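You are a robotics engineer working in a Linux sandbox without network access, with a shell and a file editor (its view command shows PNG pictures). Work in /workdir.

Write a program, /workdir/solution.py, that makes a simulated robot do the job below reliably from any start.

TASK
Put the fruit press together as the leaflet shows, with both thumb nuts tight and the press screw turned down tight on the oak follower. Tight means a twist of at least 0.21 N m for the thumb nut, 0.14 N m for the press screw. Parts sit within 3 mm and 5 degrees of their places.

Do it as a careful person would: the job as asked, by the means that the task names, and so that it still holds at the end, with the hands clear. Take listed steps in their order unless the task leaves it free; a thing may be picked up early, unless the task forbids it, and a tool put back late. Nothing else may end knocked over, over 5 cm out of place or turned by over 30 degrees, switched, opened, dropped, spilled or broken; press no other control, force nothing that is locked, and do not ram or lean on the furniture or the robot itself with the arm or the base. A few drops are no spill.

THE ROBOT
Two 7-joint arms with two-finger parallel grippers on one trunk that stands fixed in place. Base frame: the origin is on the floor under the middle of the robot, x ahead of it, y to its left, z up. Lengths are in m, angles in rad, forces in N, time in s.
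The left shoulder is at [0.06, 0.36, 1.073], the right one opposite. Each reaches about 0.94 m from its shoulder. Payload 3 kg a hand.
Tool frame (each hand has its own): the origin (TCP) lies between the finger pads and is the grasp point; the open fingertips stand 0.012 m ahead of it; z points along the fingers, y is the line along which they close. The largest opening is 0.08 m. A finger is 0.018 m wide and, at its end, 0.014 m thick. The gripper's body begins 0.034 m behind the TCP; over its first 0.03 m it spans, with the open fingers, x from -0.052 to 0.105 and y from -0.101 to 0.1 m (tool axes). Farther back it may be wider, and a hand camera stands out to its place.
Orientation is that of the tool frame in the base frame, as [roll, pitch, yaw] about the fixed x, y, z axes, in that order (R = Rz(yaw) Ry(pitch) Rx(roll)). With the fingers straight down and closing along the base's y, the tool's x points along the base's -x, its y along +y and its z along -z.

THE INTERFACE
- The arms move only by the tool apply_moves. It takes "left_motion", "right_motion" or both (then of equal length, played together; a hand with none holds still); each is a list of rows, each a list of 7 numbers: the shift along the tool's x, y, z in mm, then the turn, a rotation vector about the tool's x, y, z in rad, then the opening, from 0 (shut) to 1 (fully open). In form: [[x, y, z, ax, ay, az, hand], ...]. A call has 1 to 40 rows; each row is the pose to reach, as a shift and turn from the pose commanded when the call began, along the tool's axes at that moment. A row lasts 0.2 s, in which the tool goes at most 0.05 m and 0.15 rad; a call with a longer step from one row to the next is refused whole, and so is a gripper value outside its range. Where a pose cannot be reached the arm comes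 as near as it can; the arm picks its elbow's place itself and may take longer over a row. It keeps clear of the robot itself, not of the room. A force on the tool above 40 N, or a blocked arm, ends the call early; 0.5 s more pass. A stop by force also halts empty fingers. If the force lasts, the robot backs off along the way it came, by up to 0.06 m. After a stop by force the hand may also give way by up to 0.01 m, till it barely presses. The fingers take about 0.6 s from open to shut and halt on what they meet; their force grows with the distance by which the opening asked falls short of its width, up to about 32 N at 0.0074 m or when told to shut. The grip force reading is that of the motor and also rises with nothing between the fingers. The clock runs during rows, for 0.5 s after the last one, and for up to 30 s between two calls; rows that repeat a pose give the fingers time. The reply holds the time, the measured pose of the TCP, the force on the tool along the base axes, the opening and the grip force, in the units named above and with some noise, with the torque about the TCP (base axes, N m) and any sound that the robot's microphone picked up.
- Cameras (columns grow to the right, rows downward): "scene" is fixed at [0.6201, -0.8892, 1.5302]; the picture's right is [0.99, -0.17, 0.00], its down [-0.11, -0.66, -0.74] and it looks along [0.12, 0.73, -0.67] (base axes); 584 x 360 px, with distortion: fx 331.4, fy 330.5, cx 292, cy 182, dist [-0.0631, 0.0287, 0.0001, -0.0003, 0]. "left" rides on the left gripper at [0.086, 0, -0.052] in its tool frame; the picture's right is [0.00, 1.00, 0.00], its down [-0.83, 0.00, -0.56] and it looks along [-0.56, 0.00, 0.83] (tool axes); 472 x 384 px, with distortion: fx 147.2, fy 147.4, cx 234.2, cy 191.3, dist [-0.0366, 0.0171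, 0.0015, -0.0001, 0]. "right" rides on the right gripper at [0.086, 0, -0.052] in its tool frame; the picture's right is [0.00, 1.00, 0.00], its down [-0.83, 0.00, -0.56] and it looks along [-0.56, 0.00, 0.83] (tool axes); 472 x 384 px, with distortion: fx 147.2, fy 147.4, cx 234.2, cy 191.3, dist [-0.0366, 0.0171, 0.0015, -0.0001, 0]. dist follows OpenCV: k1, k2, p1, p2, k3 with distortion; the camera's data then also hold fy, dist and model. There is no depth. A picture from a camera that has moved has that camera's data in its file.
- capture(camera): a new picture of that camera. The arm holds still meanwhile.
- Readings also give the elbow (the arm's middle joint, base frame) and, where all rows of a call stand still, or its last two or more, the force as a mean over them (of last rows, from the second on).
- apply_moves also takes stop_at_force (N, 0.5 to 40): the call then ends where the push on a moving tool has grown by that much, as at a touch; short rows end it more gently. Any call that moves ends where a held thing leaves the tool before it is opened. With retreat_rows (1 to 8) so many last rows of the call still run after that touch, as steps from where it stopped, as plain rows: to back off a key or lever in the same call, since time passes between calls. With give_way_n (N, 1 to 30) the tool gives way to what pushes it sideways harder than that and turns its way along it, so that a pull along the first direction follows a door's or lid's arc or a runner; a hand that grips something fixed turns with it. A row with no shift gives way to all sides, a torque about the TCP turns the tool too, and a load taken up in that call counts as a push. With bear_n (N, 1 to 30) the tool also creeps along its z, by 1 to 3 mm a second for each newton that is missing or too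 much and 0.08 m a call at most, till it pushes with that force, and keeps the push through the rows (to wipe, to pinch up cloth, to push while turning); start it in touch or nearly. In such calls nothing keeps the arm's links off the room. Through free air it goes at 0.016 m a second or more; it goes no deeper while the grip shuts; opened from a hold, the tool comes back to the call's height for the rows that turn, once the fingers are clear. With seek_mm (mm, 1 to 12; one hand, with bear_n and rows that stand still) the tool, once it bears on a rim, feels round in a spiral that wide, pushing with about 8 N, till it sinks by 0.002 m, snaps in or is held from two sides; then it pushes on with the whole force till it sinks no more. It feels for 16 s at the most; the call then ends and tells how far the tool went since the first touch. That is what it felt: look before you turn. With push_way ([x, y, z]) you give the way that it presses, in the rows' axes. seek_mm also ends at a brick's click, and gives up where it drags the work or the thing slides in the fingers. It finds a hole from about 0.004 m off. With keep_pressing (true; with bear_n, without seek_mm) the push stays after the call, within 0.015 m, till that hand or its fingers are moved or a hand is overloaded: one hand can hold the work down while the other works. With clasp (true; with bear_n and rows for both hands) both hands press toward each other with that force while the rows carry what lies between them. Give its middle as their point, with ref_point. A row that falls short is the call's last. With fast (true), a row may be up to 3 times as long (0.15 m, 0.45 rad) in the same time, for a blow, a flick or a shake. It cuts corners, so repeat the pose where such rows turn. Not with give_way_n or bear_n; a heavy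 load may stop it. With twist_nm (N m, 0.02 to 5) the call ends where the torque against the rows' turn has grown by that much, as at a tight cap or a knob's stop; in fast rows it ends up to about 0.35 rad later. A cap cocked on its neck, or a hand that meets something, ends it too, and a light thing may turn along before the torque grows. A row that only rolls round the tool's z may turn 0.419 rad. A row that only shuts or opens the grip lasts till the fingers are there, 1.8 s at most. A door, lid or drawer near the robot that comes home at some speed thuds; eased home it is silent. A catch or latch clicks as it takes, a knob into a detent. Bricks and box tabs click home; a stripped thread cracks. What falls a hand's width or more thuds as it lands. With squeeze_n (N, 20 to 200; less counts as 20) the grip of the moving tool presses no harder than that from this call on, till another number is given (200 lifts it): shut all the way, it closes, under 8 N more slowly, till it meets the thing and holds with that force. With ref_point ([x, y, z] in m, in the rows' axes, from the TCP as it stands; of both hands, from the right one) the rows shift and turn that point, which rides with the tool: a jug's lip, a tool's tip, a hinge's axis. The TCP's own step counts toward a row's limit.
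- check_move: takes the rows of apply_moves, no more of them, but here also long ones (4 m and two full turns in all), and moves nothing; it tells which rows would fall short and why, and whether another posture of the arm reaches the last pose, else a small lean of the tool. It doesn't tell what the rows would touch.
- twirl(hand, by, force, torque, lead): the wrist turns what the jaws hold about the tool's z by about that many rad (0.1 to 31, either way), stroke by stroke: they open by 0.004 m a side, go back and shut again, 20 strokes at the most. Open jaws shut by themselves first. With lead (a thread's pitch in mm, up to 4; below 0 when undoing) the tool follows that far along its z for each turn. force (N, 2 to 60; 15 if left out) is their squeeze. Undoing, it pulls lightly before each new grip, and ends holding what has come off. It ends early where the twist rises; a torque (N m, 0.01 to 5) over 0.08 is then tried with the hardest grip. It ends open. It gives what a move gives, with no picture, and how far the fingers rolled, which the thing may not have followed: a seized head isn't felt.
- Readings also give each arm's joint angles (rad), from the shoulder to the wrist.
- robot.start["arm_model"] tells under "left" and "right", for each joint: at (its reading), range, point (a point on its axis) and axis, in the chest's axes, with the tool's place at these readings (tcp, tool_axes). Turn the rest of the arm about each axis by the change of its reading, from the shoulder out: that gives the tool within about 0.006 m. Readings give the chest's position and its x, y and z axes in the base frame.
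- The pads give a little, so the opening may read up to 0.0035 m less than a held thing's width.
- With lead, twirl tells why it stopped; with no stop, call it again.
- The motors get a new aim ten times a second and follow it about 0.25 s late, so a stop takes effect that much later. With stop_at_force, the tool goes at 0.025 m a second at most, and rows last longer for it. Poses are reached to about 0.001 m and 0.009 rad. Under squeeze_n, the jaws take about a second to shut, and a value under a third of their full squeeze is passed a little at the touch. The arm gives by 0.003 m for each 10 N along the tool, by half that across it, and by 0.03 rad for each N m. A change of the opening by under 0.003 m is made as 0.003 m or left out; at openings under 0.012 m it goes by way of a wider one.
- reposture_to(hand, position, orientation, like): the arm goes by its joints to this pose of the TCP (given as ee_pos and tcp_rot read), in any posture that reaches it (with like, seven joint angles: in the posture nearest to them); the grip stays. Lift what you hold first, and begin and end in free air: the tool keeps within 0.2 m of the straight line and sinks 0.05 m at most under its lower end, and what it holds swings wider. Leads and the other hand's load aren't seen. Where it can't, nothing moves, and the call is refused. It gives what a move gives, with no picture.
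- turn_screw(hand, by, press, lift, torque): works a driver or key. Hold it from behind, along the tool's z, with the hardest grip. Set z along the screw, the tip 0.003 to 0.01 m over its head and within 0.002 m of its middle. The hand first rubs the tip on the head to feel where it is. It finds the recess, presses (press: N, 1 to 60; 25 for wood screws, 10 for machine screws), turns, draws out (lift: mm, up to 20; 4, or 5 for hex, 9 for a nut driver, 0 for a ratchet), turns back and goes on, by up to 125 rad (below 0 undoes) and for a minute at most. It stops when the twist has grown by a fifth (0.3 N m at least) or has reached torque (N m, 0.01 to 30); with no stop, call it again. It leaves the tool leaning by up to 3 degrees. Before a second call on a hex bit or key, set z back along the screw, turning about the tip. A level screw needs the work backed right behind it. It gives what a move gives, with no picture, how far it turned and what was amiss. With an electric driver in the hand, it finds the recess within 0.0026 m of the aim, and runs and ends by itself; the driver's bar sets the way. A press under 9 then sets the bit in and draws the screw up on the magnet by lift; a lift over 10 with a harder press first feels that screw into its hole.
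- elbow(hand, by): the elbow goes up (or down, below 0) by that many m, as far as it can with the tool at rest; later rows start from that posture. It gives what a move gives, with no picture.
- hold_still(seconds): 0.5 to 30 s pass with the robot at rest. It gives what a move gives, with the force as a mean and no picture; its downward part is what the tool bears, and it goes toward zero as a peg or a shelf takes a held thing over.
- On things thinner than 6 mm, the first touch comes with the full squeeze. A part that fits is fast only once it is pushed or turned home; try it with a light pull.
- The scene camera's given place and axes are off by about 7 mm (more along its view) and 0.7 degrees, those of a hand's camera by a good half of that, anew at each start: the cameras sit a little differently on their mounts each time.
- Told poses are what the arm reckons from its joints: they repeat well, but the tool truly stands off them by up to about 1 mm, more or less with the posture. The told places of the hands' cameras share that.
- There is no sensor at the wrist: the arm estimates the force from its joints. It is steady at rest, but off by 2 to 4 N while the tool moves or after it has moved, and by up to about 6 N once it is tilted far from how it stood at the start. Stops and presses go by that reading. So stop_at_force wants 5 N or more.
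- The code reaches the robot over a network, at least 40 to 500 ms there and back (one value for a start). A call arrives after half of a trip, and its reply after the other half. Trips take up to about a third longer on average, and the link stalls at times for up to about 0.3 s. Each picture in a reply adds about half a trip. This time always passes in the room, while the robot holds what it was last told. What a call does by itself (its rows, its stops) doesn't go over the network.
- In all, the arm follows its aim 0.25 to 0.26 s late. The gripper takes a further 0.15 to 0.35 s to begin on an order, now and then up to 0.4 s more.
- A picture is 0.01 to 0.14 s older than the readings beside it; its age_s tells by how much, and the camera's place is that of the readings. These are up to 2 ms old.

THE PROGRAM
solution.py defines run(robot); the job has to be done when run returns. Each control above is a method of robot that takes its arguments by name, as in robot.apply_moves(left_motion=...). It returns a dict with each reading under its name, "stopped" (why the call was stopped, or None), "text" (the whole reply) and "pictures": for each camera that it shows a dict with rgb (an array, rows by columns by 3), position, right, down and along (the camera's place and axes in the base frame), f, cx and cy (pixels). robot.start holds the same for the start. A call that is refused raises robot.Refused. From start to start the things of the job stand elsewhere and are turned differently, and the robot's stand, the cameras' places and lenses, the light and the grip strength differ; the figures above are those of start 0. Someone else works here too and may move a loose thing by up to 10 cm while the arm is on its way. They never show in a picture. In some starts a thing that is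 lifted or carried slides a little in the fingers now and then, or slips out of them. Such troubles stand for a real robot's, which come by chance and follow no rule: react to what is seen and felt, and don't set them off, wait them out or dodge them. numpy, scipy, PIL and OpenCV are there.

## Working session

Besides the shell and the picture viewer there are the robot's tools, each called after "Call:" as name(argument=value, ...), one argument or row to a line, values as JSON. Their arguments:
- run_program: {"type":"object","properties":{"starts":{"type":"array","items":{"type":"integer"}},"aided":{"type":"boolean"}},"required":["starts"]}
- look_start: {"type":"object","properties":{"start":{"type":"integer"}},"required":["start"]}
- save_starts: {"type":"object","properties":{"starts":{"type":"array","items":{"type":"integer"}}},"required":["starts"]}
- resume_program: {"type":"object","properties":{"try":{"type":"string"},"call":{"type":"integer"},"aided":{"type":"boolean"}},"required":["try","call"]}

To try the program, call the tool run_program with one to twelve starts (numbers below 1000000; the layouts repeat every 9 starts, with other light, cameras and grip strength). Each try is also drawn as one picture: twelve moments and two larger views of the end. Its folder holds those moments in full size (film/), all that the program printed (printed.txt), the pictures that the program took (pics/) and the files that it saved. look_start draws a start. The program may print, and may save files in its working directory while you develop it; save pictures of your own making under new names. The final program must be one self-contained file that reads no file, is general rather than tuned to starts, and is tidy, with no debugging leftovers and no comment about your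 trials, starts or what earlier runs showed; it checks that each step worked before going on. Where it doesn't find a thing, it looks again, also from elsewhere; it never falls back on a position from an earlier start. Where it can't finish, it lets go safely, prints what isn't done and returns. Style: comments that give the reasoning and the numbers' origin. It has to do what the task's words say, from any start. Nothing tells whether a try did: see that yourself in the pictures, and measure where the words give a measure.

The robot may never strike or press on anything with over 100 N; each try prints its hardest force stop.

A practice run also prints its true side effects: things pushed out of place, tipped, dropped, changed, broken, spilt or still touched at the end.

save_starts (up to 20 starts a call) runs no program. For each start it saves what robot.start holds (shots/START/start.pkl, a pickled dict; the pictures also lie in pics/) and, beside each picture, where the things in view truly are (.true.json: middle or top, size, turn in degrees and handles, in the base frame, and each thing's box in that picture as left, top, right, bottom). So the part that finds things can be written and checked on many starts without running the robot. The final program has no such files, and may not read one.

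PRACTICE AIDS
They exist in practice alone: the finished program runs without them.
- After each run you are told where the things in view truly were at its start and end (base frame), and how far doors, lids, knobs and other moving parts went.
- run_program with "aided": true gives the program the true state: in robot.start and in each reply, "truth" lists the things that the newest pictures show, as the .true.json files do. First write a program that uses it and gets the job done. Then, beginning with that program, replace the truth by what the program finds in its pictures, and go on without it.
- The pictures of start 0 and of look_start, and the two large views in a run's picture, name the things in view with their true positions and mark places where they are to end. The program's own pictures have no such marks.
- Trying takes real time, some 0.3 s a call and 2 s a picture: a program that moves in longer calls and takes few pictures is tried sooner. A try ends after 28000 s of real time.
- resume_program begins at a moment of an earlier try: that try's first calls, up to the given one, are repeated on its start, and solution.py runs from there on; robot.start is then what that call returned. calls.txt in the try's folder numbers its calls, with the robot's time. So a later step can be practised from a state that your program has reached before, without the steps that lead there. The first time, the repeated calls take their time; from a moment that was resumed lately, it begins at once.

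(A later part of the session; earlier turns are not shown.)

```bash
cd /workdir && cat src/c_vision.py
```

```text
# ----------------------------------------------------------------------------------------------
# Seeing
# ----------------------------------------------------------------------------------------------

# Colours as log(R / G), log(G / B) and log brightness, less those of the bench: middles and half widths.
COLOURS = {RED: ((1.15, 0.07, -0.5), (0.7, 0.25, 2)), OAK: ((0.29, 0.38, 0), (0.15, 0.19, 1)),
           WALNUT: ((0.17, 0.19, -0.4), (0.11, 0.13, 0.9)), BRASS: ((0.27, 0.85, -0.2), (0.2, 0.48, 1.2)),
           PALE: ((0.05, 0.06, 0.45), (0.12, 0.12, 0.48)), BLACK: ((0.04, 0.02, -0.9), (0.13, 0.13, 0.62)),
           GREY: ((0, 0, -0.1), (0.09, 0.09, 0.6))}
FOUND = 0.3  # a part that is there scores 0.4 to 0.8, anything else under 0.2 as a rule
STILL_THERE = 0.18  # where a part is expected, less proof will do


class Eye:
    """A hand camera: how it truly sits on its mount, and what the bench's grey looks like to it."""

    def __init__(self):
        self.correction = np.eye(4)
        self.grey = None


class View:
    """One picture, freed of distortion, with its edge and colour maps."""

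    def __init__(self, picture, eye, hand):
        self.eye, self.hand = eye, hand
        self.told = frame(picture['position'])
        self.told[:3, :3] = Rotation.from_matrix(np.c_[picture['right'], picture['down'], picture['along']]).as_matrix()
        self.focal = np.array([picture['f'], picture.get('fy', picture['f'])])
        self.centre = np.array([picture['cx'], picture['cy']])
        lens = np.array([[self.focal[0], 0, self.centre[0]], [0, self.focal[1], self.centre[1]], [0, 0, 1]])
        self.size = np.array(picture['rgb'].shape[1::-1])
        maps = cv2.initUndistortRectifyMap(lens, np.array(picture.get('dist', [0.0] * 5), float), None, lens,
                                           tuple(int(n) for n in self.size), cv2.CV_32FC1)
        image = cv2.remap(picture['rgb'].astype(np.float32), *maps, cv2.INTER_CUBIC, borderMode=cv2.BORDER_REPLICATE)
        # Lower down the picture shows only the gripper's body.
        self.size[1] = self.centre[1] + 0.75 * self.focal[1]
        self.image = image[:self.size[1]].clip(0, 255)
        self.slope_u, self.slope_v = (cv2.Scharr(self.image, -1, *way) / 32 for way in ((1, 0), (0, 1)))
        self.ways, self.colours = self.edge_map(), self.colour_maps()

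    def edge_map(self):
        """The way of each edge as a doubled angle; the strength levels off above the grain's.

        Colour counts double, since wood and bench differ more in colour than in brightness.
        """
        level = self.image.mean(2, keepdims=True)
        image = level + 2 * cv2.GaussianBlur(self.image - level, (0, 0), 0.7)
        u, v = (cv2.Scharr(image, -1, *way) / 32 for way in ((1, 0), (0, 1)))
        uu, vv, uv = (u * u).mean(2), (v * v).mean(2), (u * v).mean(2)
        return np.dstack([uu - vv, 2 * uv]) / (uu + vv + 1 + 4 * np.percentile(uu + vv, 25))[..., None]

    def colour_maps(self):
        light = np.log(cv2.GaussianBlur(self.image, (0, 0), 0.7) + 6)
        level = light.mean(2)
        tint = np.dstack([light[..., :2] - light[..., 1:], level])
        if self.eye.grey is None:
            # The bench is the commonest grey in a first view from above.
            greys = tint[:int(0.8 * len(tint))].reshape(-1, 3)
            self.eye.grey = np.median(greys[np.abs(greys[:, :2]).max(1) < 0.25], 0)
        maps = [1 / (1 + (((tint - self.eye.grey - middle) / width) ** 2).sum(2) ** 2)
                for middle, width in COLOURS.values()]
        maps.append(np.clip((cv2.GaussianBlur(level, (0, 0), 4) - level) / 0.2, 0, 1))
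        return [m.astype(np.float32) for m in maps]

    @property
    def pose(self):
        return self.told @ self.eye.correction

    def pixels(self, points):
        """Where points in the camera's axes show, and whether they are in the picture."""
        depth = np.maximum(points[..., 2:], 1e-3)
        pixels = points[..., :2] / depth * self.focal + self.centre
        return pixels, (depth[..., 0] > 0.01) & ((pixels > 6) & (pixels < self.size - 7)).all(-1)

    @staticmethod
    def across(points, tangents):
        """Unit normals, in the picture, of edges given in the camera's axes."""
        way = unit(tangents[..., :2] * points[..., 2:] - points[..., :2] * tangents[..., 2:])
        return np.stack([-way[..., 1], way[..., 0]], -1)

    def visible(self, thing, others):
        """The edges and colour spots of a thing that nothing known hides, in the thing's own axes."""
        eye = (inverse(thing.pose) @ self.pose)[:3, 3]
        edges, spots = thing.shape.outline(eye, self.focal[0]), thing.shape.spots
        points = np.vstack([edges[:, :3], spots[:, :3]])
        seen = self.pixels(carry(inverse(self.pose) @ thing.pose, points))[1]
        seen[seen] = ~thing.shape.hides(points[seen], eye, -0.001)
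        for other in [self.hand, *others]:
            if other.original is not thing.original:
                into = inverse(other.pose)
                seen[seen] = ~other.shape.hides(carry(into @ thing.pose, points[seen]), (into @ self.pose)[:3, 3], 0.001)
        return edges[seen[:len(edges)]], spots[seen[len(edges):]]

    def evidence(self, edges, spots, poses):
        """For many poses of a thing: the sums of edge and of colour agreement, and their counts."""
        into = (inverse(self.pose) @ poses).astype(np.float32)
        turn, shift = into[:, :3, :3].transpose(0, 2, 1), into[:, None, :3, 3]
        sums = np.zeros((4, len(poses)))
        if len(edges):
            points = edges[:, :3].astype(np.float32) @ turn + shift
            pixels, inside = self.pixels(points)
            u, v = np.moveaxis(self.across(points, edges[:, 3:6].astype(np.float32) @ turn), -1, 0)
            ways = lookup(self.ways, pixels)
            sums[0] = ((ways[..., 0] * (u * u - v * v) + ways[..., 1] * 2 * u * v) * inside).sum(1)
            sums[1] = inside.sum(1)
        for colour in np.unique(spots[:, 3]):
            pixels, inside = self.pixels(spots[spots[:, 3] == colour, :3].astype(np.float32) @ turn + shift)
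            sums[2] += (lookup(self.colours[int(colour)], pixels) * inside).sum(1)
            sums[3] += inside.sum(1)
        return sums

    def find_edges(self, edges, pose, reach):
        """Looks across each edge for the picture's own: the pixels found, their normals and weights."""
        into = inverse(self.pose) @ pose
        points = carry(into, edges[:, :3])
        pixels, _ = self.pixels(points)
        normals = self.across(points, edges[:, 3:6] @ into[:3, :3].T)
        dark = np.sign(((self.pixels(points + 1e-4 * edges[:, 6:] @ into[:3, :3].T)[0] - pixels) * normals).sum(1))
        steps = np.arange(-reach - 0.25, reach + 0.3, 0.25)
        line = pixels[:, None] + steps[:, None] * normals[:, None]
        slope = (lookup(self.slope_u, line, cv2.INTER_CUBIC) * normals[:, :1, None]
                 + lookup(self.slope_v, line, cv2.INTER_CUBIC) * normals[:, 1:, None])
        strength = np.where(dark[:, None] == 0, length(slope), -dark[:, None] * slope.sum(2) / np.sqrt(3))
        before, middle, after = strength[:, :-2], strength[:, 1:-1], strength[:, 2:]
        merit = np.where((middle >= before) & (middle > after), middle, 0) * np.exp(-(steps[1:-1] / reach) ** 2)
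        best = np.arange(len(edges)), merit.argmax(1)
        bend = np.minimum(before[best] - 2 * middle[best] + after[best], -1e-6)
        offsets = steps[1:-1][best[1]] + 0.125 * np.clip((before[best] - after[best]) / bend, -1, 1)
        # Slopes under 4 grey levels a pixel are grain; from 16 on an edge counts in full.
        weights = np.where(merit[best] > 0, np.clip((middle[best] - 4) / 12, 0, 1), 0)
        return pixels + offsets[:, None] * normals, normals, weights


def lookup(image, pixels, how=cv2.INTER_LINEAR):
    return cv2.remap(image, np.clip(pixels, -9, 9999).astype(np.float32), None, how)


def scores(views, samples, poses):
    """How well the pictures bear out each pose, from 0 to 1: edge agreement, scaled by that of colour."""
    result = []
    for chunk in np.array_split(poses, len(poses) // 2000 + 1):
        edge, edge_count, colour, colour_count = sum(view.evidence(*sample, chunk) for view, sample in zip(views, samples))
        # The added counts keep a few lucky points from passing for a whole part.
        result.append(edge / (edge_count + 5) * (0.3 + 0.7 * (colour + 0.5) / (colour_count + 1)))
    return np.concatenate(result)


def score(views, thing, others):
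    return scores(views, [view.visible(thing, others) for view in views], thing.pose[None])[0]


def share_in_sight(views, thing, others):
    """How much of a thing's outline the pictures can show."""
    facing = sum(len(thing.shape.outline((inverse(thing.pose) @ view.pose)[:3, 3], view.focal[0])) for view in views)
    return sum(len(view.visible(thing, others)[0]) for view in views) / facing


def fit(views, thing, others, spread, pivot=None, eye_spread=(0,) * 6, reaches=(3, 2, 1.5, 1.5)):
    """Moves a thing till its edges lie on those of the pictures, and returns its pose.

    spread: how far it may plausibly shift and turn, in the axes of pivot; 0 holds that freedom.
    eye_spread: the same for the camera on its mount, which is then corrected along with it.
    """
    pivot = frame(thing.place) if pivot is None else pivot
    spread = np.r_[spread, eye_spread]
    eye, start = views[0].eye, views[0].eye.correction
    change, pose = np.zeros(12), thing.pose
    for reach in reaches:
        samples = [view.visible(thing.at(pose), others)[0] for view in views]
        found = [(view, edges[:, :3], *view.find_edges(edges, pose, reach))
                 for view, edges in zip(views, samples) if len(edges)]
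        for _ in range(4):
            # Gauss-Newton steps in units of the spread; an edge is taken to be good to a pixel.
            normal, pull = np.eye(12), -change / np.maximum(spread, 1e-9)
            for view, points, pixels, normals, weights in found:
                into = inverse(view.pose)
                points = carry(into @ pose, points)
                misses = ((view.pixels(points)[0] - pixels) * normals).sum(1)
                slope = normals * view.focal / points[:, 2:]
                slope = np.c_[slope, -(slope * points[:, :2]).sum(1) / points[:, 2]]
                axes, origin = (into @ pivot)[:3, :3], carry(into @ pivot, change[:3])
                rates = np.c_[slope @ axes, np.cross(points - origin, slope) @ axes, -slope, -np.cross(points, slope)] * spread
                weights = weights / (1 + (misses / (0.3 * reach)) ** 2)
                normal += rates.T @ (rates * weights[:, None])
                pull -= rates.T @ (misses * weights)
            change += np.linalg.solve(normal, pull) * spread
            pose = pivot @ frame(change[:3], turn=change[3:6]) @ inverse(pivot) @ thing.pose
            eye.correction = start @ frame(change[6:9], turn=change[9:])
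    return pose


def moved(pose, pivot, changes):
    """A pose after each of many changes: three shifts and three turns in the axes of pivot."""
    moves = np.tile(np.eye(4), (len(changes), 1, 1))
    moves[:, :3, :3], moves[:, :3, 3] = Rotation.from_rotvec(changes[:, 3:]).as_matrix(), changes[:, :3]
    return pivot @ moves @ (inverse(pivot) @ pose)


def variants(pose, pivot, *ranges):
    return moved(pose, pivot, np.stack(np.meshgrid(*ranges, indexing='ij'), -1).reshape(-1, 6))


def span(half, step):
    count = int(round(half / step))
    return step * np.arange(-count, count + 1)


def match(views, thing, others, shift, turn, step=0.002):
    """The best pose of a thing on its support within a shift and a turn of where it is, and its score."""
    middle = thing.skin.mean(0)
    size = length((thing.skin - middle)[:, :2]).max()
    poses = variants(thing.pose, frame(middle), span(shift, step), span(shift, step), [0], [0], [0],
                     span(turn, 1.5 * step / size))
    marks = scores(views, [view.visible(thing, others) for view in views], poses)
    return poses[marks.argmax()], marks.max()


def settle(views, thing, others, shift, turn):
    """Like match, but to a fraction of a pixel."""
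    pose, _ = match(views, thing, others, shift, turn)
    pose = fit(views, thing.at(pose), others, (0.003, 0.003, 0, 0, 0, 0.2 * turn))
    return pose, score(views, thing.at(pose), others)


def search(views, thing, others, middle, half, turn):
    """Looks for a thing all over a piece of the bench; returns its best pose and the score.

    turn: how far, either way, it may be turned from how it stands now.
    Its colours, on a coarse grid, pick the places at which its edges are then tried.
    """
    step, size = 0.008, length(thing.shape.skin - thing.shape.skin.mean(0)).max()
    yaw_step = min(0.3, 2 * step / size)
    start = shifted(thing.pose, (middle - thing.skin.mean(0)) * (1, 1, 0))
    poses = variants(start, frame(middle), span(half[0], step), span(half[1], step), [0], [0], [0], span(turn, yaw_step))
    # Each of its colours has to show, so their shares are multiplied.
    spots = thing.shape.spots[~thing.shape.hides(thing.shape.spots[:, :3], thing.pose[2, :3], -0.0005)]
    marks = np.ones(len(poses))
    for colour in set(spots[:, 3]) - {HOLE}:
        sample = np.random.default_rng(0).permutation(spots[spots[:, 3] == colour])[:20]
        for chunk in np.array_split(np.arange(len(poses)), len(poses) // 20000 + 1):
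            *_, agreement, count = sum(view.evidence([], sample, poses[chunk]) for view in views)
            marks[chunk] *= 0.1 + agreement / (count + 0.3 * len(sample))
    anchors = carry(inverse(start), middle + circle(0.5 * size * (turn > 0), count=2))
    ends = anchors @ poses[:, :3, :3].transpose(0, 2, 1) + poses[:, None, :3, 3]
    taken = cKDTree(np.vstack([other.skin[:, :2] for other in others] + [np.zeros(2)]))
    room = 0.3 * np.ptp(thing.shape.skin, axis=0)[:2].min()
    marks[taken.query(ends.mean(1)[:, :2], distance_upper_bound=room)[0] < room] = 0
    found = []
    for _ in range(20):
        best = marks.argmax()
        found.append(match(views, thing.at(poses[best]), others, 1.6 * step, yaw_step * (turn > 0), 0.003))
        marks[length(ends - ends[best]).max(1) < 2.6 * step] = 0
    found.sort(key=lambda hit: -hit[1] * (taken.query(thing.at(hit[0]).middle[:2])[0] > room))
    return max((settle(views, thing.at(pose), others, 0.006, 0.1 * (turn > 0)) for pose, _ in found[:4]), key=lambda hit: hit[1])


class Clues:
    """Where a picture shows a shape's colours although nothing known explains them."""

    def __init__(self, view, shape, others, on_bench):
        self.view = view
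        chosen = np.random.default_rng(0).permutation(len(shape.skin))[:80]
        self.points, self.coat = shape.skin[chosen].astype(np.float32), shape.coat[chosen].astype(np.float32)
        # The known things are painted from the back to the front, with their depth and colour.
        points = carry(inverse(view.pose), np.vstack([other.skin for other in others]))
        colours = np.concatenate([other.shape.coat[:, 3] for other in others])
        pixels, inside = view.pixels(points)
        known = np.full((*view.image.shape[:2], 2), -1, np.float32)
        for k in sorted(np.flatnonzero(inside), key=lambda k: -points[k, 2]):
            radius = 0.6 * Shape.SKIN_SPACING * view.focal[0] / points[k, 2]
            cv2.circle(known, np.round(pixels[k]).astype(int), round(radius), (points[k, 2], colours[k]), -1)
        self.depth = np.where(known[..., 0] < 0, np.inf, known[..., 0]).astype(np.float32)
        beyond = (known[..., 0] < 0) & ~on_bench
        self.maps = {}
        for colour in set(self.coat[:, 3].astype(int)):
            # Steel that faces up mirrors the pale ceiling, but only in a streak.
            surprise = view.colours[PALE] - 0.25 if colour == MIRROR else view.colours[colour] - 0.4
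            self.maps[colour] = np.where(beyond | (known[..., 1] == colour), np.minimum(surprise, 0.03), surprise)

    def likeness(self, poses):
        """For many poses of the shape: the sum of the clues over what would show of it."""
        into = (inverse(self.view.pose) @ poses).astype(np.float32)
        turn = into[:, :3, :3].transpose(0, 2, 1)
        points = self.points @ turn + into[:, None, :3, 3]
        pixels, inside = self.view.pixels(points)
        shown = np.maximum(0, -np.einsum('npk,npk->np', self.coat[:, :3] @ turn, unit(points)))
        shown *= inside & (points[..., 2] < lookup(self.depth, pixels, cv2.INTER_NEAREST) + 0.012)
        shown *= np.where(self.coat[:, 3] == MIRROR, np.maximum(0, poses[:, 2, :3] @ self.coat[:, :3].T), 1)
        return sum((lookup(image, pixels) * shown) @ (self.coat[:, 3] == colour) for colour, image in self.maps.items())


def climb(thing, rate, shift, scales):
    """Shifts and turns a thing at random, by ever less, and keeps what rates best; returns it and its rating."""
    dice, size = np.random.default_rng(0), np.ptp(thing.shape.skin, axis=0) / 2
    # About each axis it is turned so far that its surface moves as much as by the shift.
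    spread = shift / np.r_[1, 1, 1, np.hypot(np.roll(size, 1), np.roll(size, 2))]
    for scale in scales:
        pivot = shifted(thing.pose, thing.middle - thing.place)
        poses = moved(thing.pose, pivot, dice.normal(size=(500, 6)) * spread * np.linspace(0, scale, 500)[:, None])
        marks = rate(poses)
        thing = thing.at(poses[marks.argmax()])
    return thing, marks.max()


def sharpen(views, thing, others):
    """Brings a thing that is right to a few mm onto the pictures' edges, in all six freedoms."""
    for shift in 0.005, 0.003:
        samples = [view.visible(thing, others) for view in views]
        thing, _ = climb(thing, partial(scores, views, samples), shift, (1, 0.7, 0.5))
    return thing.at(fit(views, thing, others, (0.002, 0.002, 0.002, 0.1, 0.1, 0.1), frame(thing.middle), reaches=(2, 1.5)))


def rock(views, thing, others):
    """A thing that has caught on its way into a berth, as high and as askew as the pictures show it."""
    poses = variants(thing.pose, thing.pose, [0], [0], np.arange(0, 0.02, 0.003), span(0.3, 0.025), span(0.3, 0.025), [0])
    return thing.at(poses[scores(views, [view.visible(thing, others) for view in views], poses).argmax()])


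def lay_out(views, thing, others, floor):
    """A thing in every way in which it can rest on a floor about where it is, each at its best fit."""
    rests, skin = thing.shape.rests, thing.shape.skin
    depths = ((thing.shape.corners - skin.mean(0) * UP) @ rests.T).max(0)
    for down in rests[np.unique(np.c_[rests[:, 2], 100 * depths].round(1), axis=0, return_index=True)[1]]:
        laid = thing.resting(down, floor)
        for pose in variants(laid.pose, frame(laid.middle), [0], [0], [0], [0], [0], ANY_YAW[::2]):
            yield thing.at(settle(views, thing.at(pose), others, 0.008, TURN / 24)[0])


def guess(clues, thing, relief, middle, half):
    """Likely poses of a thing that may stand, lie or lean anywhere near a place, the likeliest first."""
    dice, count, found = np.random.default_rng(0), 20000, []
    centre = carry(inverse(thing.pose), thing.middle)

    def rate(poses):
        return np.concatenate([sum(clue.likeness(chunk) for clue in clues) for chunk in np.array_split(poses, len(poses) // 2000 + 1)])

    for tilts in np.zeros(count), dice.normal(TURN / 4, 0.3, count), np.arccos(dice.uniform(-1, 1, count)):
        poses = np.tile(np.eye(4), (count, 1, 1))
        poses[:, :3, :3] = Rotation.from_euler('ZYZ', np.insert(dice.uniform(0, TURN, (count, 2)), 1, tilts, 1)).as_matrix()
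        places = middle + dice.uniform(-half, half, (count, 3))
        poses[:, :3, 3] = places - poses[:, :3, :3] @ centre
        poses[:, 2, 3] -= relief.clearance(clues[0].points @ poses[:, :3, :3].transpose(0, 2, 1) + poses[:, None, :3, 3])
        marks = rate(poses)
        for _ in range(6):
            best = marks.argmax()
            found.append(climb(thing.at(poses[best]), rate, 0.01, (1, 1, 0.7, 0.5, 0.3)))
            marks[length((places - places[best])[:, :2]) < half / 8] = -np.inf
    return [thing for thing, _ in sorted(found, key=lambda hit: -hit[1])]
```

```bash
cd /workdir && cat dev/lg.sh; cat dev/tail.py | head -150; cat dev/x3.py
```

```text
#!/bin/bash
awk -F'[[ ]' -v a=$2 -v b=$3 '$2>=a && $2<=b' /workdir/runs/$1/log.txt | sed 's/  */ /g' | grep -E "${4:-.}" | cut -c1-${5:-170}


# ======== development wrapper (not part of the final program) ========
import pickle as _pk, time as _tm, traceback as _tb
np.set_printoptions(suppress=True, linewidth=250, precision=4)
_S = dict(calls=0, n=0, t=0.0, log=None, job=None)
def _log(*a):
    print(f"[{_S['calls']} {_S['t']:.0f}]", *a, file=_S['log'], flush=True)
def _mm(x): return (np.asarray(x) * 1000).round(1)
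def _d6(A, B):
    M = inverse(A) @ B
    return f'{_mm(M[:3,3])} {_mm(Rotation.from_matrix(M[:3,:3]).as_rotvec()).round()}'
class _Robot:
    def __init__(s, r): s.r = r; s.start = r.start; s.Refused = r.Refused
    def __getattr__(s, name):
        def call(**k):
            r = getattr(s.r, name)(**k); _S['calls'] += 1
            if 'time' in r: _S['t'] = r['time']
            if name != 'capture':
                h = k.get('hand') or ('left' if 'left_motion' in k else 'right')
                extra = {x: r[x] for x in r if not x.startswith(('left', 'right', 'chest', 'text', 'pic', 'stop', 'time', 'truth'))}
                _log('  ', name[:5], h[0], len(k.get(h + '_motion', [])), 'F' if 'stop_at_force' in k else '', r[h + '_ee_pos'], r[h + '_wrist_force'], r[h + '_gripper_width'], r[h + '_finger_force'], (r['stopped'] or '')[:60], extra or '', 'J', np.round(r[h + '_joint angles'][:3], 2))
            return r
        return call
def _wrap(owner, name, after):
    f = getattr(owner, name) if isinstance(owner, type) else owner[name]
    def g(*a, **k): return after(f, *a, **k)
    if isinstance(owner, type): setattr(owner, name, g)
    else: owner[name] = g
def _things(b): return [(t.name, t.pose, b.things.index(b.holder_of(t)) if b.holder_of(t) else None) for t in b.things]
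def _view(f, s, picture, eye, hand):
    f(s, picture, eye, hand); job = _S['job']; arm = [a for a in job.arms if a.eye is eye][0]
    pic = dict(picture); pic['rgb'] = cv2.imencode('.png', pic['rgb'])[1]
    _pk.dump(dict(pic=pic, tool=hand.pose, width=arm.width, eye=(eye.correction, eye.grey), side=arm.side, things=_things(job.bench), height=job.bench.height, front=job.bench.front,
                  load=arm.load and (arm.load.name, arm.load.pose)), open(f"v{_S['calls']:04d}.pk", 'wb'))
    _log('look', arm.side[0], 'drift', _mm(arm.drift))
_wrap(View, '__init__', _view)
def _settle(f, views, thing, *a):
    r = f(views, thing, *a)
    if not _S.get('quiet'): _log('settle', thing.name, _d6(thing.pose, r[0]), f'{r[1]:.2f}')
    return r
_wrap(globals(), 'settle', _settle)
def _search(f, views, thing, *a):
    if _S.get('quiet'): return f(views, thing, *a)
    _S['quiet'] = 1; r = f(views, thing, *a); _S['quiet'] = 0
    _log('search', thing.name, r[0][:3, 3], f'{bearing(r[0][:3,0]):.2f} up {r[0][2,:3].round(1)} score {r[1]:.2f}'); return r
_wrap(globals(), 'search', _search)
def _measure(f, s, arm, *a):
    p = arm.load.pose.copy(); r = f(s, arm, *a); _log('inhand', arm.load.name, _d6(p, arm.load.pose), _S.get('score')); return r
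def _cbase(f, s, *a):
    b = s.bench.base.pose; f(s, *a); _log('base', _d6(b, s.bench.base.pose), _S.get('score'))
_wrap(Job, 'check_base', _cbase)
def _hunt(f, s, name, views, middle, half, *a):
    _S['quiet'] = 2; t, w = f(s, name, views, middle, half, *a); _S['quiet'] = 0
    _log('hunt', name, half, t.middle, f'tilt {np.degrees(t.tilt):.0f} worth {w:.2f}')
    _pk.dump((name, t.pose, w, middle, half, [h.pose for h in a]), open(f"h{_S['calls']:04d}.pk", 'wb')); return t, w
_wrap(Bench, 'hunt', _hunt)
def _setdown(f, s, arm, pose):
    _log('setdown', arm.load.name, pose[:3, 3], f'tilt {np.degrees(arm.load.at(pose).tilt):.0f}', arm.stance_for(pose @ inverse(arm.load.pose)).round(3)); return f(s, arm, pose)
_wrap(Job, 'set_down', _setdown)
def _drag(f, s, p):
    _log('drag', p.part.name, p.part.middle, p.part.at(p.goal).middle, round(bearing((p.goal @ inverse(p.part.pose))[:3, 0]), 2)); return f(s, p)
_wrap(Job, 'drag', _drag)
def _score(f, *a):
    r = f(*a); _S['score'] = round(float(r), 2); return r
_wrap(globals(), 'score', _score)
_wrap(Job, 'measure_load', _measure)
def _touch(f, s, spot, *a):
    r = f(s, spot, *a); _log('touch', spot, _mm(r)); return r
_wrap(Job, 'touch', _touch)
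def _take(f, s, p):
    _log('take', p.part.name, p.arm.side, p.arm.stance_for(p.part.pose @ p.grip).round(3), f'tilt {np.degrees(p.part.tilt):.0f} width {p.width}'); return f(s, p)
_wrap(Job, 'take', _take)
def _lower(f, s, arm, seat, *a):
    _S['seat'] = seat; _log('lower', arm.load.name, seat[:3, 3], arm.stance_for(s.bench.base.pose @ seat @ inverse(arm.load.pose)).round(3))
    try: return f(s, arm, seat, *a)
    finally: _S['seat'] = None
_wrap(Job, 'lower', _lower)
def _feel(f, s, *a, **k):
    r = f(s, *a, **k)
    if s.load and _S.get('seat') is not None: _log('felt', s.load.name, r, _d6(_S['job'].bench.base.pose @ _S['seat'], s.pose @ s.load.pose))
    return r
_wrap(Arm, 'feel', _feel)
def _adopt(f, s):
    if hasattr(s, 'aim'): _log('adopt', _mm(s.drift))
    f(s)
_wrap(Arm, 'adopt_reading', _adopt)
def _init(f, s, robot):
    f(s, robot); _S['job'] = s
    def step(task, g):
        _log('=====', task)
        _pk.dump(dict(things=_things(s.bench), height=s.bench.height, front=s.bench.front, ends=s.bench.ends, left=len(s.steps), task=task, trail=s.trail, busy=s.busy and s.busy.side,
                      arms=[dict(aim=a.aim, opening=a.opening, eye=(a.eye.correction, a.eye.grey), load=a.load and (a.load.name, a.load.pose), lw=a.load_width) for a in s.arms]), open(f"s{_S['calls']:04d}.pk", 'wb'))
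        if _STOP and _STOP in task: raise Trouble('dev stop')
        try: return g()
        except Exception as e:
            _log('!!!!!', type(e).__name__, e); raise
    s.steps = [(t, partial(step, t, g)) for t, g in s.steps]
    if _RESUME:
        d = _pk.load(open(_RESUME, 'rb')); b = s.bench; b.height, b.front, b.ends = d['height'], d['front'], d['ends']; _S['calls'] = int(_RESUME[-7:-3])
        b.things = [Thing(n, SHAPES[n], p) for n, p, h in d['things']]
        for t, (n, p, h) in zip(b.things, d['things']):
            if h is not None: b.things[h].riders.append(t)
        s.steps = s.steps[[t for t, _ in s.steps].index(d['task']):]; s.trail = d['trail']
        for a, e in zip(s.arms, d['arms']):
            a.aim, a.opening, (a.eye.correction, a.eye.grey), a.load_width = e['aim'], e['opening'], e['eye'], e['lw']
            a.load = e['load'] and Thing(e['load'][0], SHAPES[e['load'][0]], e['load'][1])
            if d['busy'] == a.side: s.busy = a
_wrap(Job, '__init__', _init)
_run = run
def run(robot):
    _S['log'] = open('log.txt', 'w'); t0 = _tm.time()
    try: _run(_Robot(robot))
    except Exception: print(_tb.format_exc()[-900:])
    print('calls', _S['calls'], 'sim', _S['t'], 'real', round(_tm.time() - t0))
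# drops parts on purpose, to practise the recovery
_P={'stave':0.3,'drain disc':0.4,'hoop':0.5,'follower':0.6,'sleeve':0.6,'crossbar':0.5,'thumb nut':0.6,'press screw':0.7}
def _lower2(f,job,arm,seat):
    rng=_S['rng']; name=arm.load.name; kind=KINDS[name]; task=job.steps[0][0]
    if task in _S['done'] or rng.uniform()>_P[name]:
        _S['done'].add(task); return f(job,arm,seat)
    _S['done'].add(task)
    goal=arm.stance_for(shifted(job.bench.base.pose@seat,(kind.entry+0.018)*UP)@inverse(arm.load.pose))
    job.trail.append((job.bench.base.pose@seat)[:3,3])
    real=arm.robot; st=dict(k=None)
    def play(stances,**o):
        k=rng.choice([1,1,2,2,3,3,4,5,rng.integers(len(stances))]); st['k']=st['k0']=k=min(k,len(stances)-1)
        stances=(stances+stances[-1:]*3)[:k+3]; st['at']=stances[k]
        return Arm.play(arm,stances,**o)
    class R:
        def apply_moves(s,**k):
            for row in k[arm.side+'_motion']:
                if st['k']<=0: row[6]=min(1,(kind.width+0.02)/0.08)
                st['k']-=1
            return real.apply_moves(**k)
    arm.robot=R(); arm.play=play
    try: job.travel(arm,goal)
    except Mishap as e: _log('mishap',e)
    arm.robot=real; del arm.play; arm.load=None; arm.set_fingers(min(0.08,kind.width+0.02))
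    _log('DROPPED',name,st['k0'],st['at'][:3])
    raise Mishap('x')
_wrap(Job,'lower',_lower2)
def _work(s):
    while s.steps:
        task,step=s.steps[0]
        try:
            for _ in range(ATTEMPTS):
                if _S['calls']>1300: print('CAPPED',task); return
                try:
                    if step(): break
                except Mishap as m: pass
            else: raise Trouble('attempts')
        except Trouble as e:
            print('FAILED',task,e); _log('FAILED',task,e)
            name=[n for n in KINDS if n in task][0]; s.trail=[]
            s.steps=s.steps[:1]+[x for x in s.steps[1:] if name not in x[0] and not (name in ('sleeve','crossbar') and 0)]
        s.steps.pop(0)
Job.work=_work
def _init2(f,s,robot):
    f(s,robot); _S['rng']=np.random.default_rng(int(robot.start['pictures']['scene']['rgb'].astype(int).sum()) if 'pictures' in robot.start and 'scene' in robot.start['pictures'] else 1); _S['done']=set()
_wrap(Job,'__init__',_init2)
```

```bash
cd /workdir && cat dev/vt.py; cat dev/v.py; cat dev/h.py; ls; ls runs | tail -12
```

```text
import sys,pickle,glob,os,time
src=''.join(open(f).read() for f in sorted(glob.glob('/workdir/src/[a-z]_*.py')))
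exec(compile(src,'all','exec'))
np.set_printoptions(suppress=True,linewidth=200,precision=4)
CAMMOUNT=np.eye(4); CAMMOUNT[:3,:3]=Rotation.from_matrix(np.c_[[0,1,0],[-0.83,0,-0.56],[-0.56,0,0.83]]).as_matrix(); CAMMOUNT[:3,3]=[0.086,0,-0.052]
_H={}
def H(o):
    if o not in _H: _H[o]=finger_shape(o)
    return _H[o]
def caleye(c):
    e=Eye(); e.correction=frame(c[:3],turn=-np.array(c[3:])); return e
def loadv(f,eye,o=0.08):
    d=pickle.load(open(f,'rb')); T=np.eye(4); T[:3,3],T[:3,:3]=d['tcp']
    return View(d['pic'],eye,Thing('hand',H(o),T))
def overlay(items,out='/workdir/tmp/a.png',cell=(600,450),cols=3,maxsc=6):
    ims=[]
    for it in items:
        v,things,others=it[:3]; label=it[3] if len(it)>3 else ''
        pts=[]
        for t in things:
            e,s=v.visible(t,others); M=inverse(v.pose)@t.pose
            pts.append((v.pixels(carry(M,e[:,:3]))[0],v.pixels(carry(M,s[:,:3]))[0]))
        allp=np.vstack([p[0] for p in pts]+[np.zeros((0,2))])
        if len(allp)==0: allp=np.array([[0,0],[472,300]])
        lo,hi=allp.min(0)-8,allp.max(0)+8; sc=min(maxsc,*(np.array(cell)/(hi-lo))); c=(lo+hi)/2
        A=np.array([[sc,0,cell[0]/2-sc*c[0]],[0,sc,cell[1]/2-sc*c[1]]])
        im=cv2.warpAffine(v.image[:,:,::-1].astype(np.uint8),A,cell,flags=cv2.INTER_CUBIC)
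        for e,s in pts:
            for u in e@A[:,:2].T+A[:,2]: cv2.circle(im,tuple((u*8).astype(int)),8,(0,255,0),-1,cv2.LINE_AA,3)
            for u in s@A[:,:2].T+A[:,2]: cv2.circle(im,tuple((u*8).astype(int)),10,(255,255,0),-1,cv2.LINE_AA,3)
        cv2.putText(im,label,(5,15),0,0.5,(0,255,255),1); ims.append(im)
    while len(ims)%cols: ims.append(ims[0]*0)
    cv2.imwrite(out,np.vstack([np.hstack(ims[i:i+cols]) for i in range(0,len(ims),cols)]))
def yawof(T): return bearing(T[:3,0])
def loadp(run,n):
    """a picture saved by the dev wrapper: view, bench, held thing"""
    f=glob.glob(f'/workdir/runs/{run}*/v{n:04d}.pk')[0]; d=pickle.load(open(f,'rb')); pic=dict(d['pic']); pic['rgb']=cv2.imdecode(pic['rgb'],1)
    eye=Eye(); eye.correction,eye.grey=d['eye']; v=View(pic,eye,Thing('fingers',finger_shape(d['width']),d['tool'])); v.side=d['side']
    b=Bench(); b.height,b.front=d['height'],d['front']; b.ends=pickle.load(open(sorted(glob.glob(os.path.dirname(f)+'/s*.pk'))[-1],'rb'))['ends']; b.things=[Thing(k,SHAPES[k],p) for k,p,h in d['things']]
    for t,(k,p,h) in zip(b.things,d['things']):
        if h is not None: b.things[h].riders.append(t)
    if b.ends is None and b.named('base'): b.ends=b.base.place[1]+np.array([-0.65,0.65])
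    held=d['load'] and Thing(d['load'][0],SHAPES[d['load'][0]],d['tool']@d['load'][1])
    return v,b,held
import re
def d6(A,B):
    M=inverse(A)@B; return f'{(M[:3,3]*1e3).round(1)} {(Rotation.from_matrix(M[:3,:3]).as_rotvec()*1e3).round()}'
def events(run,pat):
    return [(int(l[1:].split()[0]),l.split('] ',1)[1].strip()) for l in open(glob.glob(f'/workdir/runs/{run}/log.txt')[0]) if re.search(pat,l)]
class Fake: pass
def mkjob(run,task):
    """the job as it stood when a step first began"""
    r=Fake(); r.start=pickle.load(open('/workdir/shots/0/start.pkl','rb')); job=Job(r); b=job.bench
    d=next(d for d in (pickle.load(open(f,'rb')) for f in sorted(glob.glob(f'/workdir/runs/{run}/s0*.pk'))) if task in d['task'])
    b.height,b.front,b.ends=d['height'],d['front'],d['ends']
    b.things=[Thing(n,SHAPES[n],p) for n,p,h in d['things']]
    for t,(n,p,h) in zip(b.things,d['things']):
        if h is not None: b.things[h].riders.append(t)
    return job
def pstr(p):
    if not p: return 'NONE'
    s0,s1=p.arm.stance_for(p.part.pose@p.grip),p.arm.stance_for(p.goal@p.grip)
    return f'{p.arm.side[0]} w{p.width} y{s0[3]:.1f}>{s1[3]:.1f} l{length(s0[4:]):.2f}>{length(s1[4:]):.2f} t{np.degrees(p.part.tilt):.0f}>{np.degrees(p.part.at(p.goal).tilt):.0f} m{p.mark:.1f}'
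# v.py [-o] [-s scale] [-c cols] run n n n ... : pictures of a dev run; -o overlays what was known
exec(open('/workdir/dev/vt.py').read())
import argparse
p=argparse.ArgumentParser(); p.add_argument('-o',action='store_true'); p.add_argument('-s',type=float,default=1.6); p.add_argument('-c',type=int,default=2); p.add_argument('-z',default=''); p.add_argument('a',nargs='+'); a=p.parse_args()
ims=[]; run=None
for x in a.a:
    if '_' in x: run=x; continue
    v,b,held=loadp(run,int(x)); im=v.image[:,:,::-1].astype(np.uint8); x0=y0=0
    if a.z: x0,y0,x1,y1=map(int,a.z.split(',')); im=im[y0:y1,x0:x1]
    im=cv2.resize(im,None,fx=a.s,fy=a.s,interpolation=cv2.INTER_CUBIC)
    if a.o:
        al=b.things+([held] if held else [])
        for t in al:
            e,s=v.visible(t,al); M=inverse(v.pose)@t.pose
            for u in (v.pixels(carry(M,e[:,:3]))[0]-(x0,y0)+0.5)*a.s-0.5: cv2.circle(im,tuple((u*8).astype(int)),7,(0,255,0) if t is not held else (255,255,0),-1,cv2.LINE_AA,3)
    cv2.putText(im,f'{run} {x}',(5,15),0,0.5,(0,255,255),1); ims.append(im)
cols=min(a.c,len(ims))
while len(ims)%cols: ims.append(ims[0]*0)
h=min(i.shape[0] for i in ims); ims=[i[:h] for i in ims]
cv2.imwrite('/workdir/tmp/a.png',np.vstack([np.hstack(ims[i:i+cols]) for i in range(0,len(ims),cols)]))
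# h.py run s/n ... : the three views of a hunt with its result
exec(open('/workdir/dev/vt.py').read())
def huntcase(run,n):
    name,pose,w,middle,half,hints=pickle.load(open(f'/workdir/runs/{run}/h{n:04d}.pk','rb'))
    ns=[k for k,_ in events(run,'look') if k<=n][-3:]; L=[loadp(run,k) for k in ns]; views=[l[0] for l in L]
    for v in views: v.eye=views[0].eye
    return Thing(name,SHAPES[name],pose),w,middle,half,[Thing(name,SHAPES[name],h) for h in hints],views,L[-1][1]
if __name__=='__main__' and len(sys.argv)>2:
    items=[]
    for a in sys.argv[2:]:
        s,n=a.split('/'); t,w,middle,half,hints,views,b=huntcase(f'{sys.argv[1]}_start{s}',int(n))
        items+=[(v,[t],b.things,f'{a} {w:.2f}') for v in views]
    overlay(items,cell=(250,220),cols=6,maxsc=3)
dev
pics
runs
shots
solution.py
src
src_bak_025
start0
tmp
025_start40
025_start41
026_start33
027_start42
027_start43
027_start44
027_start45
027_start46
027_start47
027_start48
027_start49
027_start50
```

```bash
cd /workdir && dev/lg.sh 027_start44 1095 1145 "=====|hunt|search|settle|take|DROP|inhand|felt|!!!|setdown|thud" 190; echo; dev/lg.sh 027_start42 435 475 "=====|hunt|take|DROP|inhand|felt|!!!|setdown|thud|touch|base" 190
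```

```text
[1096 3893] felt crossbar True [0.3 0.6 0.6] [1. 5. 3.]
[1097 3894] ===== put in thumb nut 1 of 2
[1097 3894] take thumb nut right [ 0.772 -0.348 0.758 0.785 0.212 0.212] tilt 0 width 0.029
[1100 3901] settle thumb nut [-0. 0.6 0. ] [0. 0. 0.] 0.68
[1100 3901] search thumb nut [ 0.773 -0.3467 0.7405] 0.00 up [0. 0. 1.] score 0.68
[1104 3908] apply r 6 [0.7712, -0.348, 0.9251] [0.5, -2.8, -1.6] 0.0494 0.1 {'heard': 'thud'} J [-0.29 0.58 0.31]
[1105 3909] DROPPED thumb nut 3 [ 0.7712 -0.3483 0.8635]
[1105 3909] !!!!! Mishap x
[1105 3909] ===== put in thumb nut 1 of 2
[1111 3920] settle rack [-0. 0.1 0. ] [ 0. 0. -1.] 0.81
[1111 3920] search rack [ 0.7528 -0.1553 0.7405] -0.20 up [0. 0. 1.] score 0.81
[1111 3920] settle thumb nut [0.3 0.4 0. ] [0. 0. 0.] 0.66
[1111 3920] search thumb nut [ 0.7632 -0.3791 0.7405] 0.00 up [0. 0. 1.] score 0.70
[1111 3920] hunt thumb nut 0.2 [ 0.8602 -0.3657 0.7485] tilt 0 worth 0.77
[1118 3942] hunt thumb nut 0.02 [ 0.8608 -0.3655 0.7485] tilt 0 worth 0.79
[1118 3942] take thumb nut right [ 0.762 -0.38 0.758 0.785 0.212 0.212] tilt 0 width 0.029
[1120 3952] settle thumb nut [-3.2 -3.2 0. ] [0. 0. 0.] 0.56
[1120 3952] search thumb nut [ 0.759 -0.3824 0.7405] 0.00 up [0. 0. 1.] score 0.59
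[1125 3964] inhand thumb nut [-0.1 -0.1 -4.1] [ 0. -0. -0.] 0.59
[1127 3968] felt thumb nut True [ 0.5 0.2 12. ] [-2. 4. -2.]
[1131 3974] felt thumb nut True [ 0.2 -0.3 12. ] [-3. -3. -2.]
[1134 3980] felt thumb nut True [ 1.1 -0.5 11.9] [-2. 4. -3.]
[1135 3981] apply r 1 [0.6391, 0.2238, 0.9636] [-0.2, -1.6, 1.7] 0.0452 0.2 {'heard': 'thud'} J [0.59 0.89 0.3 ]
[1135 3981] ===== put in thumb nut 2 of 2
[1135 3981] take thumb nut right [ 0.86 -0.366 0.757 0.191 0.221 0.043] tilt 0 width 0.029
[1137 3988] settle thumb nut [-0.4 0.4 0. ] [-0. -0. -0.] 0.69
[1137 3988] search thumb nut [ 0.8613 -0.3653 0.7405] -1.90 up [0. 0. 1.] score 0.69
[1141 3995] apply r 7 [0.8604, -0.3658, 0.9565] [1.5, 0.4, -0.2] 0.0486 0.1 {'heard': 'thud'} J [-0.04 0.82 0.04]
[1142 3996] DROPPED thumb nut 4 [ 0.8602 -0.3659 0.8947]
[1142 3996] !!!!! Mishap x
[1142 3996] ===== put in thumb nut 2 of 2

[437 1308] hunt sleeve 0.02 [0.7043 0.3557 0.7971] tilt 19 worth 0.57
[437 1308] take sleeve left [ 0.713 0.362 0.829 -0.5 -0.161 -0.245] tilt 19 width 0.022
[444 1334] inhand sleeve [-0.2 0.1 0.1] [-0. 0. -0.] 0.03
[444 1334] base [ 0.2 -1.2 -0. ] [ 0. 0. -0.] 0.47
[446 1342] felt sleeve True [ 0.9 -0.5 17.7] [ 3. 4. -9.]
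[447 1343] ===== put in crossbar 1 of 1
[447 1343] take crossbar right [ 0.854 -0.448 0.756 3.127 0.225 -0.003] tilt 0 width 0.034
[456 1367] inhand crossbar [ 0.6 -0.2 -0.1] [ 0. 2. -2.] 0.74
[456 1367] base [-1. 1.8 0. ] [ 0. 0. -0.] 0.44
[458 1373] felt crossbar True [ 0.4 0.6 13.3] [ 7. 2. -2.]
[462 1382] touch [ 0.6921 -0.1585 0.9302] 13.9
[465 1394] touch [0.7031 0.0212 0.9302] 14.1
[468 1406] touch [ 0.6921 -0.1585 0.9302] 13.8
[471 1419] touch [0.7031 0.0212 0.9302] 14.3
[471 1419] !!!!! Mishap the crossbar is not on its seat
[471 1419] ===== put in crossbar 1 of 1
```

```bash
cd /workdir && dev/lg.sh 027_start43 415 480 "=====|hunt|take|DROP|inhand|felt|!!!|setdown|thud|touch|base" 190; echo;  dev/lg.sh 027_start49 512 565 "=====|hunt|take|DROP|inhand|felt|!!!|setdown|thud|touch|base" 190
```

```text
[417 1150] hunt sleeve 0.02 [0.6495 0.4031 0.7877] tilt 180 worth 0.80
[417 1150] take sleeve left [ 0.65 0.402 0.82 -0.552 -0. 0. ] tilt 0 width 0.022
[424 1174] inhand sleeve [-0. 0.3 -0.1] [-1. -1. 0.] 0.24
[424 1174] base [-0.2 -1.3 0. ] [0. 0. 1.] 0.42
[426 1183] felt sleeve False [0. 0.2 9.7] [-0. 0. -2.]
[427 1185] ===== put in crossbar 1 of 1
[427 1185] take crossbar right [ 0.784 -0.412 0.754 0.047 0. 0. ] tilt 0 width 0.034
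[435 1203] inhand crossbar [ 0. -0. -0.] [ 0. -0. -1.] 0.79
[435 1203] base [0.6 0.1 0. ] [0. 0. 0.] 0.53
[437 1208] felt crossbar True [ 0.6 0.4 20.5] [6. 2. 2.]
[439 1209] base [0.1 2.4 0. ] [ 0. 0. -0.] 0.53
[441 1212] felt crossbar True [-3. 0.6 28.8] [4. 5. 0.]
[444 1216] felt crossbar True [-2.7 -0.5 30.3] [ 6. 4. -8.]
[447 1219] felt crossbar True [-2.9 -1.4 30.6] [ 2. 4. -14.]
[450 1223] felt crossbar True [-3.1 -1.7 30.9] [ -0. 7. -16.]
[453 1227] felt crossbar True [-2.9 -2. 31.4] [ -6. 2. -18.]
[456 1231] felt crossbar True [-2.7 -0.6 32.3] [ 1. 5. -8.]
[459 1235] felt crossbar True [-2.8 -2. 32.9] [ 0. 4. -18.]
[462 1239] felt crossbar True [-2.5 -3.2 33.2] [ -4. -2. -22.]
[465 1243] felt crossbar True [-2.3 -4.2 34.4] [ -2. 2. -30.]
[468 1247] felt crossbar True [ 1.4 -2.6 44.6] [-14. -8. 5.]
[471 1251] felt crossbar True [ 1.2 0.3 41.9] [-4. 5. 0.]
[474 1254] felt crossbar True [ 1.6 0.4 43.6] [-4. 3. -4.]
[476 1256] !!!!! Mishap the crossbar slipped out of the fingers
[476 1256] ===== put in crossbar 1 of 1

[512 1428] hunt crossbar 0.2 [ 0.7721 -0.3353 0.7533] tilt 0 worth 0.80
[519 1455] hunt crossbar 0.02 [ 0.772 -0.3353 0.7533] tilt 0 worth 0.81
[519 1455] take crossbar right [ 0.772 -0.335 0.754 0.137 0. -0. ] tilt 0 width 0.034
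[525 1478] !!!!! Mishap the crossbar slipped out of the fingers
[525 1478] ===== put in crossbar 1 of 1
[531 1487] hunt crossbar 0.2 [ 0.7712 -0.3341 0.7533] tilt 0 worth 0.80
[538 1513] hunt crossbar 0.02 [ 0.771 -0.3342 0.7533] tilt 0 worth 0.81
[538 1513] take crossbar right [ 0.771 -0.334 0.754 0.138 -0. -0. ] tilt 0 width 0.034
[545 1538] inhand crossbar [ 0.5 -0. -0. ] [-0. -2. -1.] 0.75
[545 1538] base [-1. 0.5 0. ] [ 0. 0. -0.] 0.53
[547 1544] felt crossbar False [-0.3 -0. -2.5] [-4. -7. 0.]
[551 1554] touch [ 0.6981 -0.08 0.9303] -1.8
[554 1568] touch [0.657 0.0952 0.9303] -11.0
[557 1582] touch [ 0.6981 -0.08 0.9303] -1.8
[560 1595] touch [0.657 0.0952 0.9303] -10.9
[560 1595] !!!!! Mishap the crossbar is not on its seat
[560 1595] ===== put in crossbar 1 of 1
```

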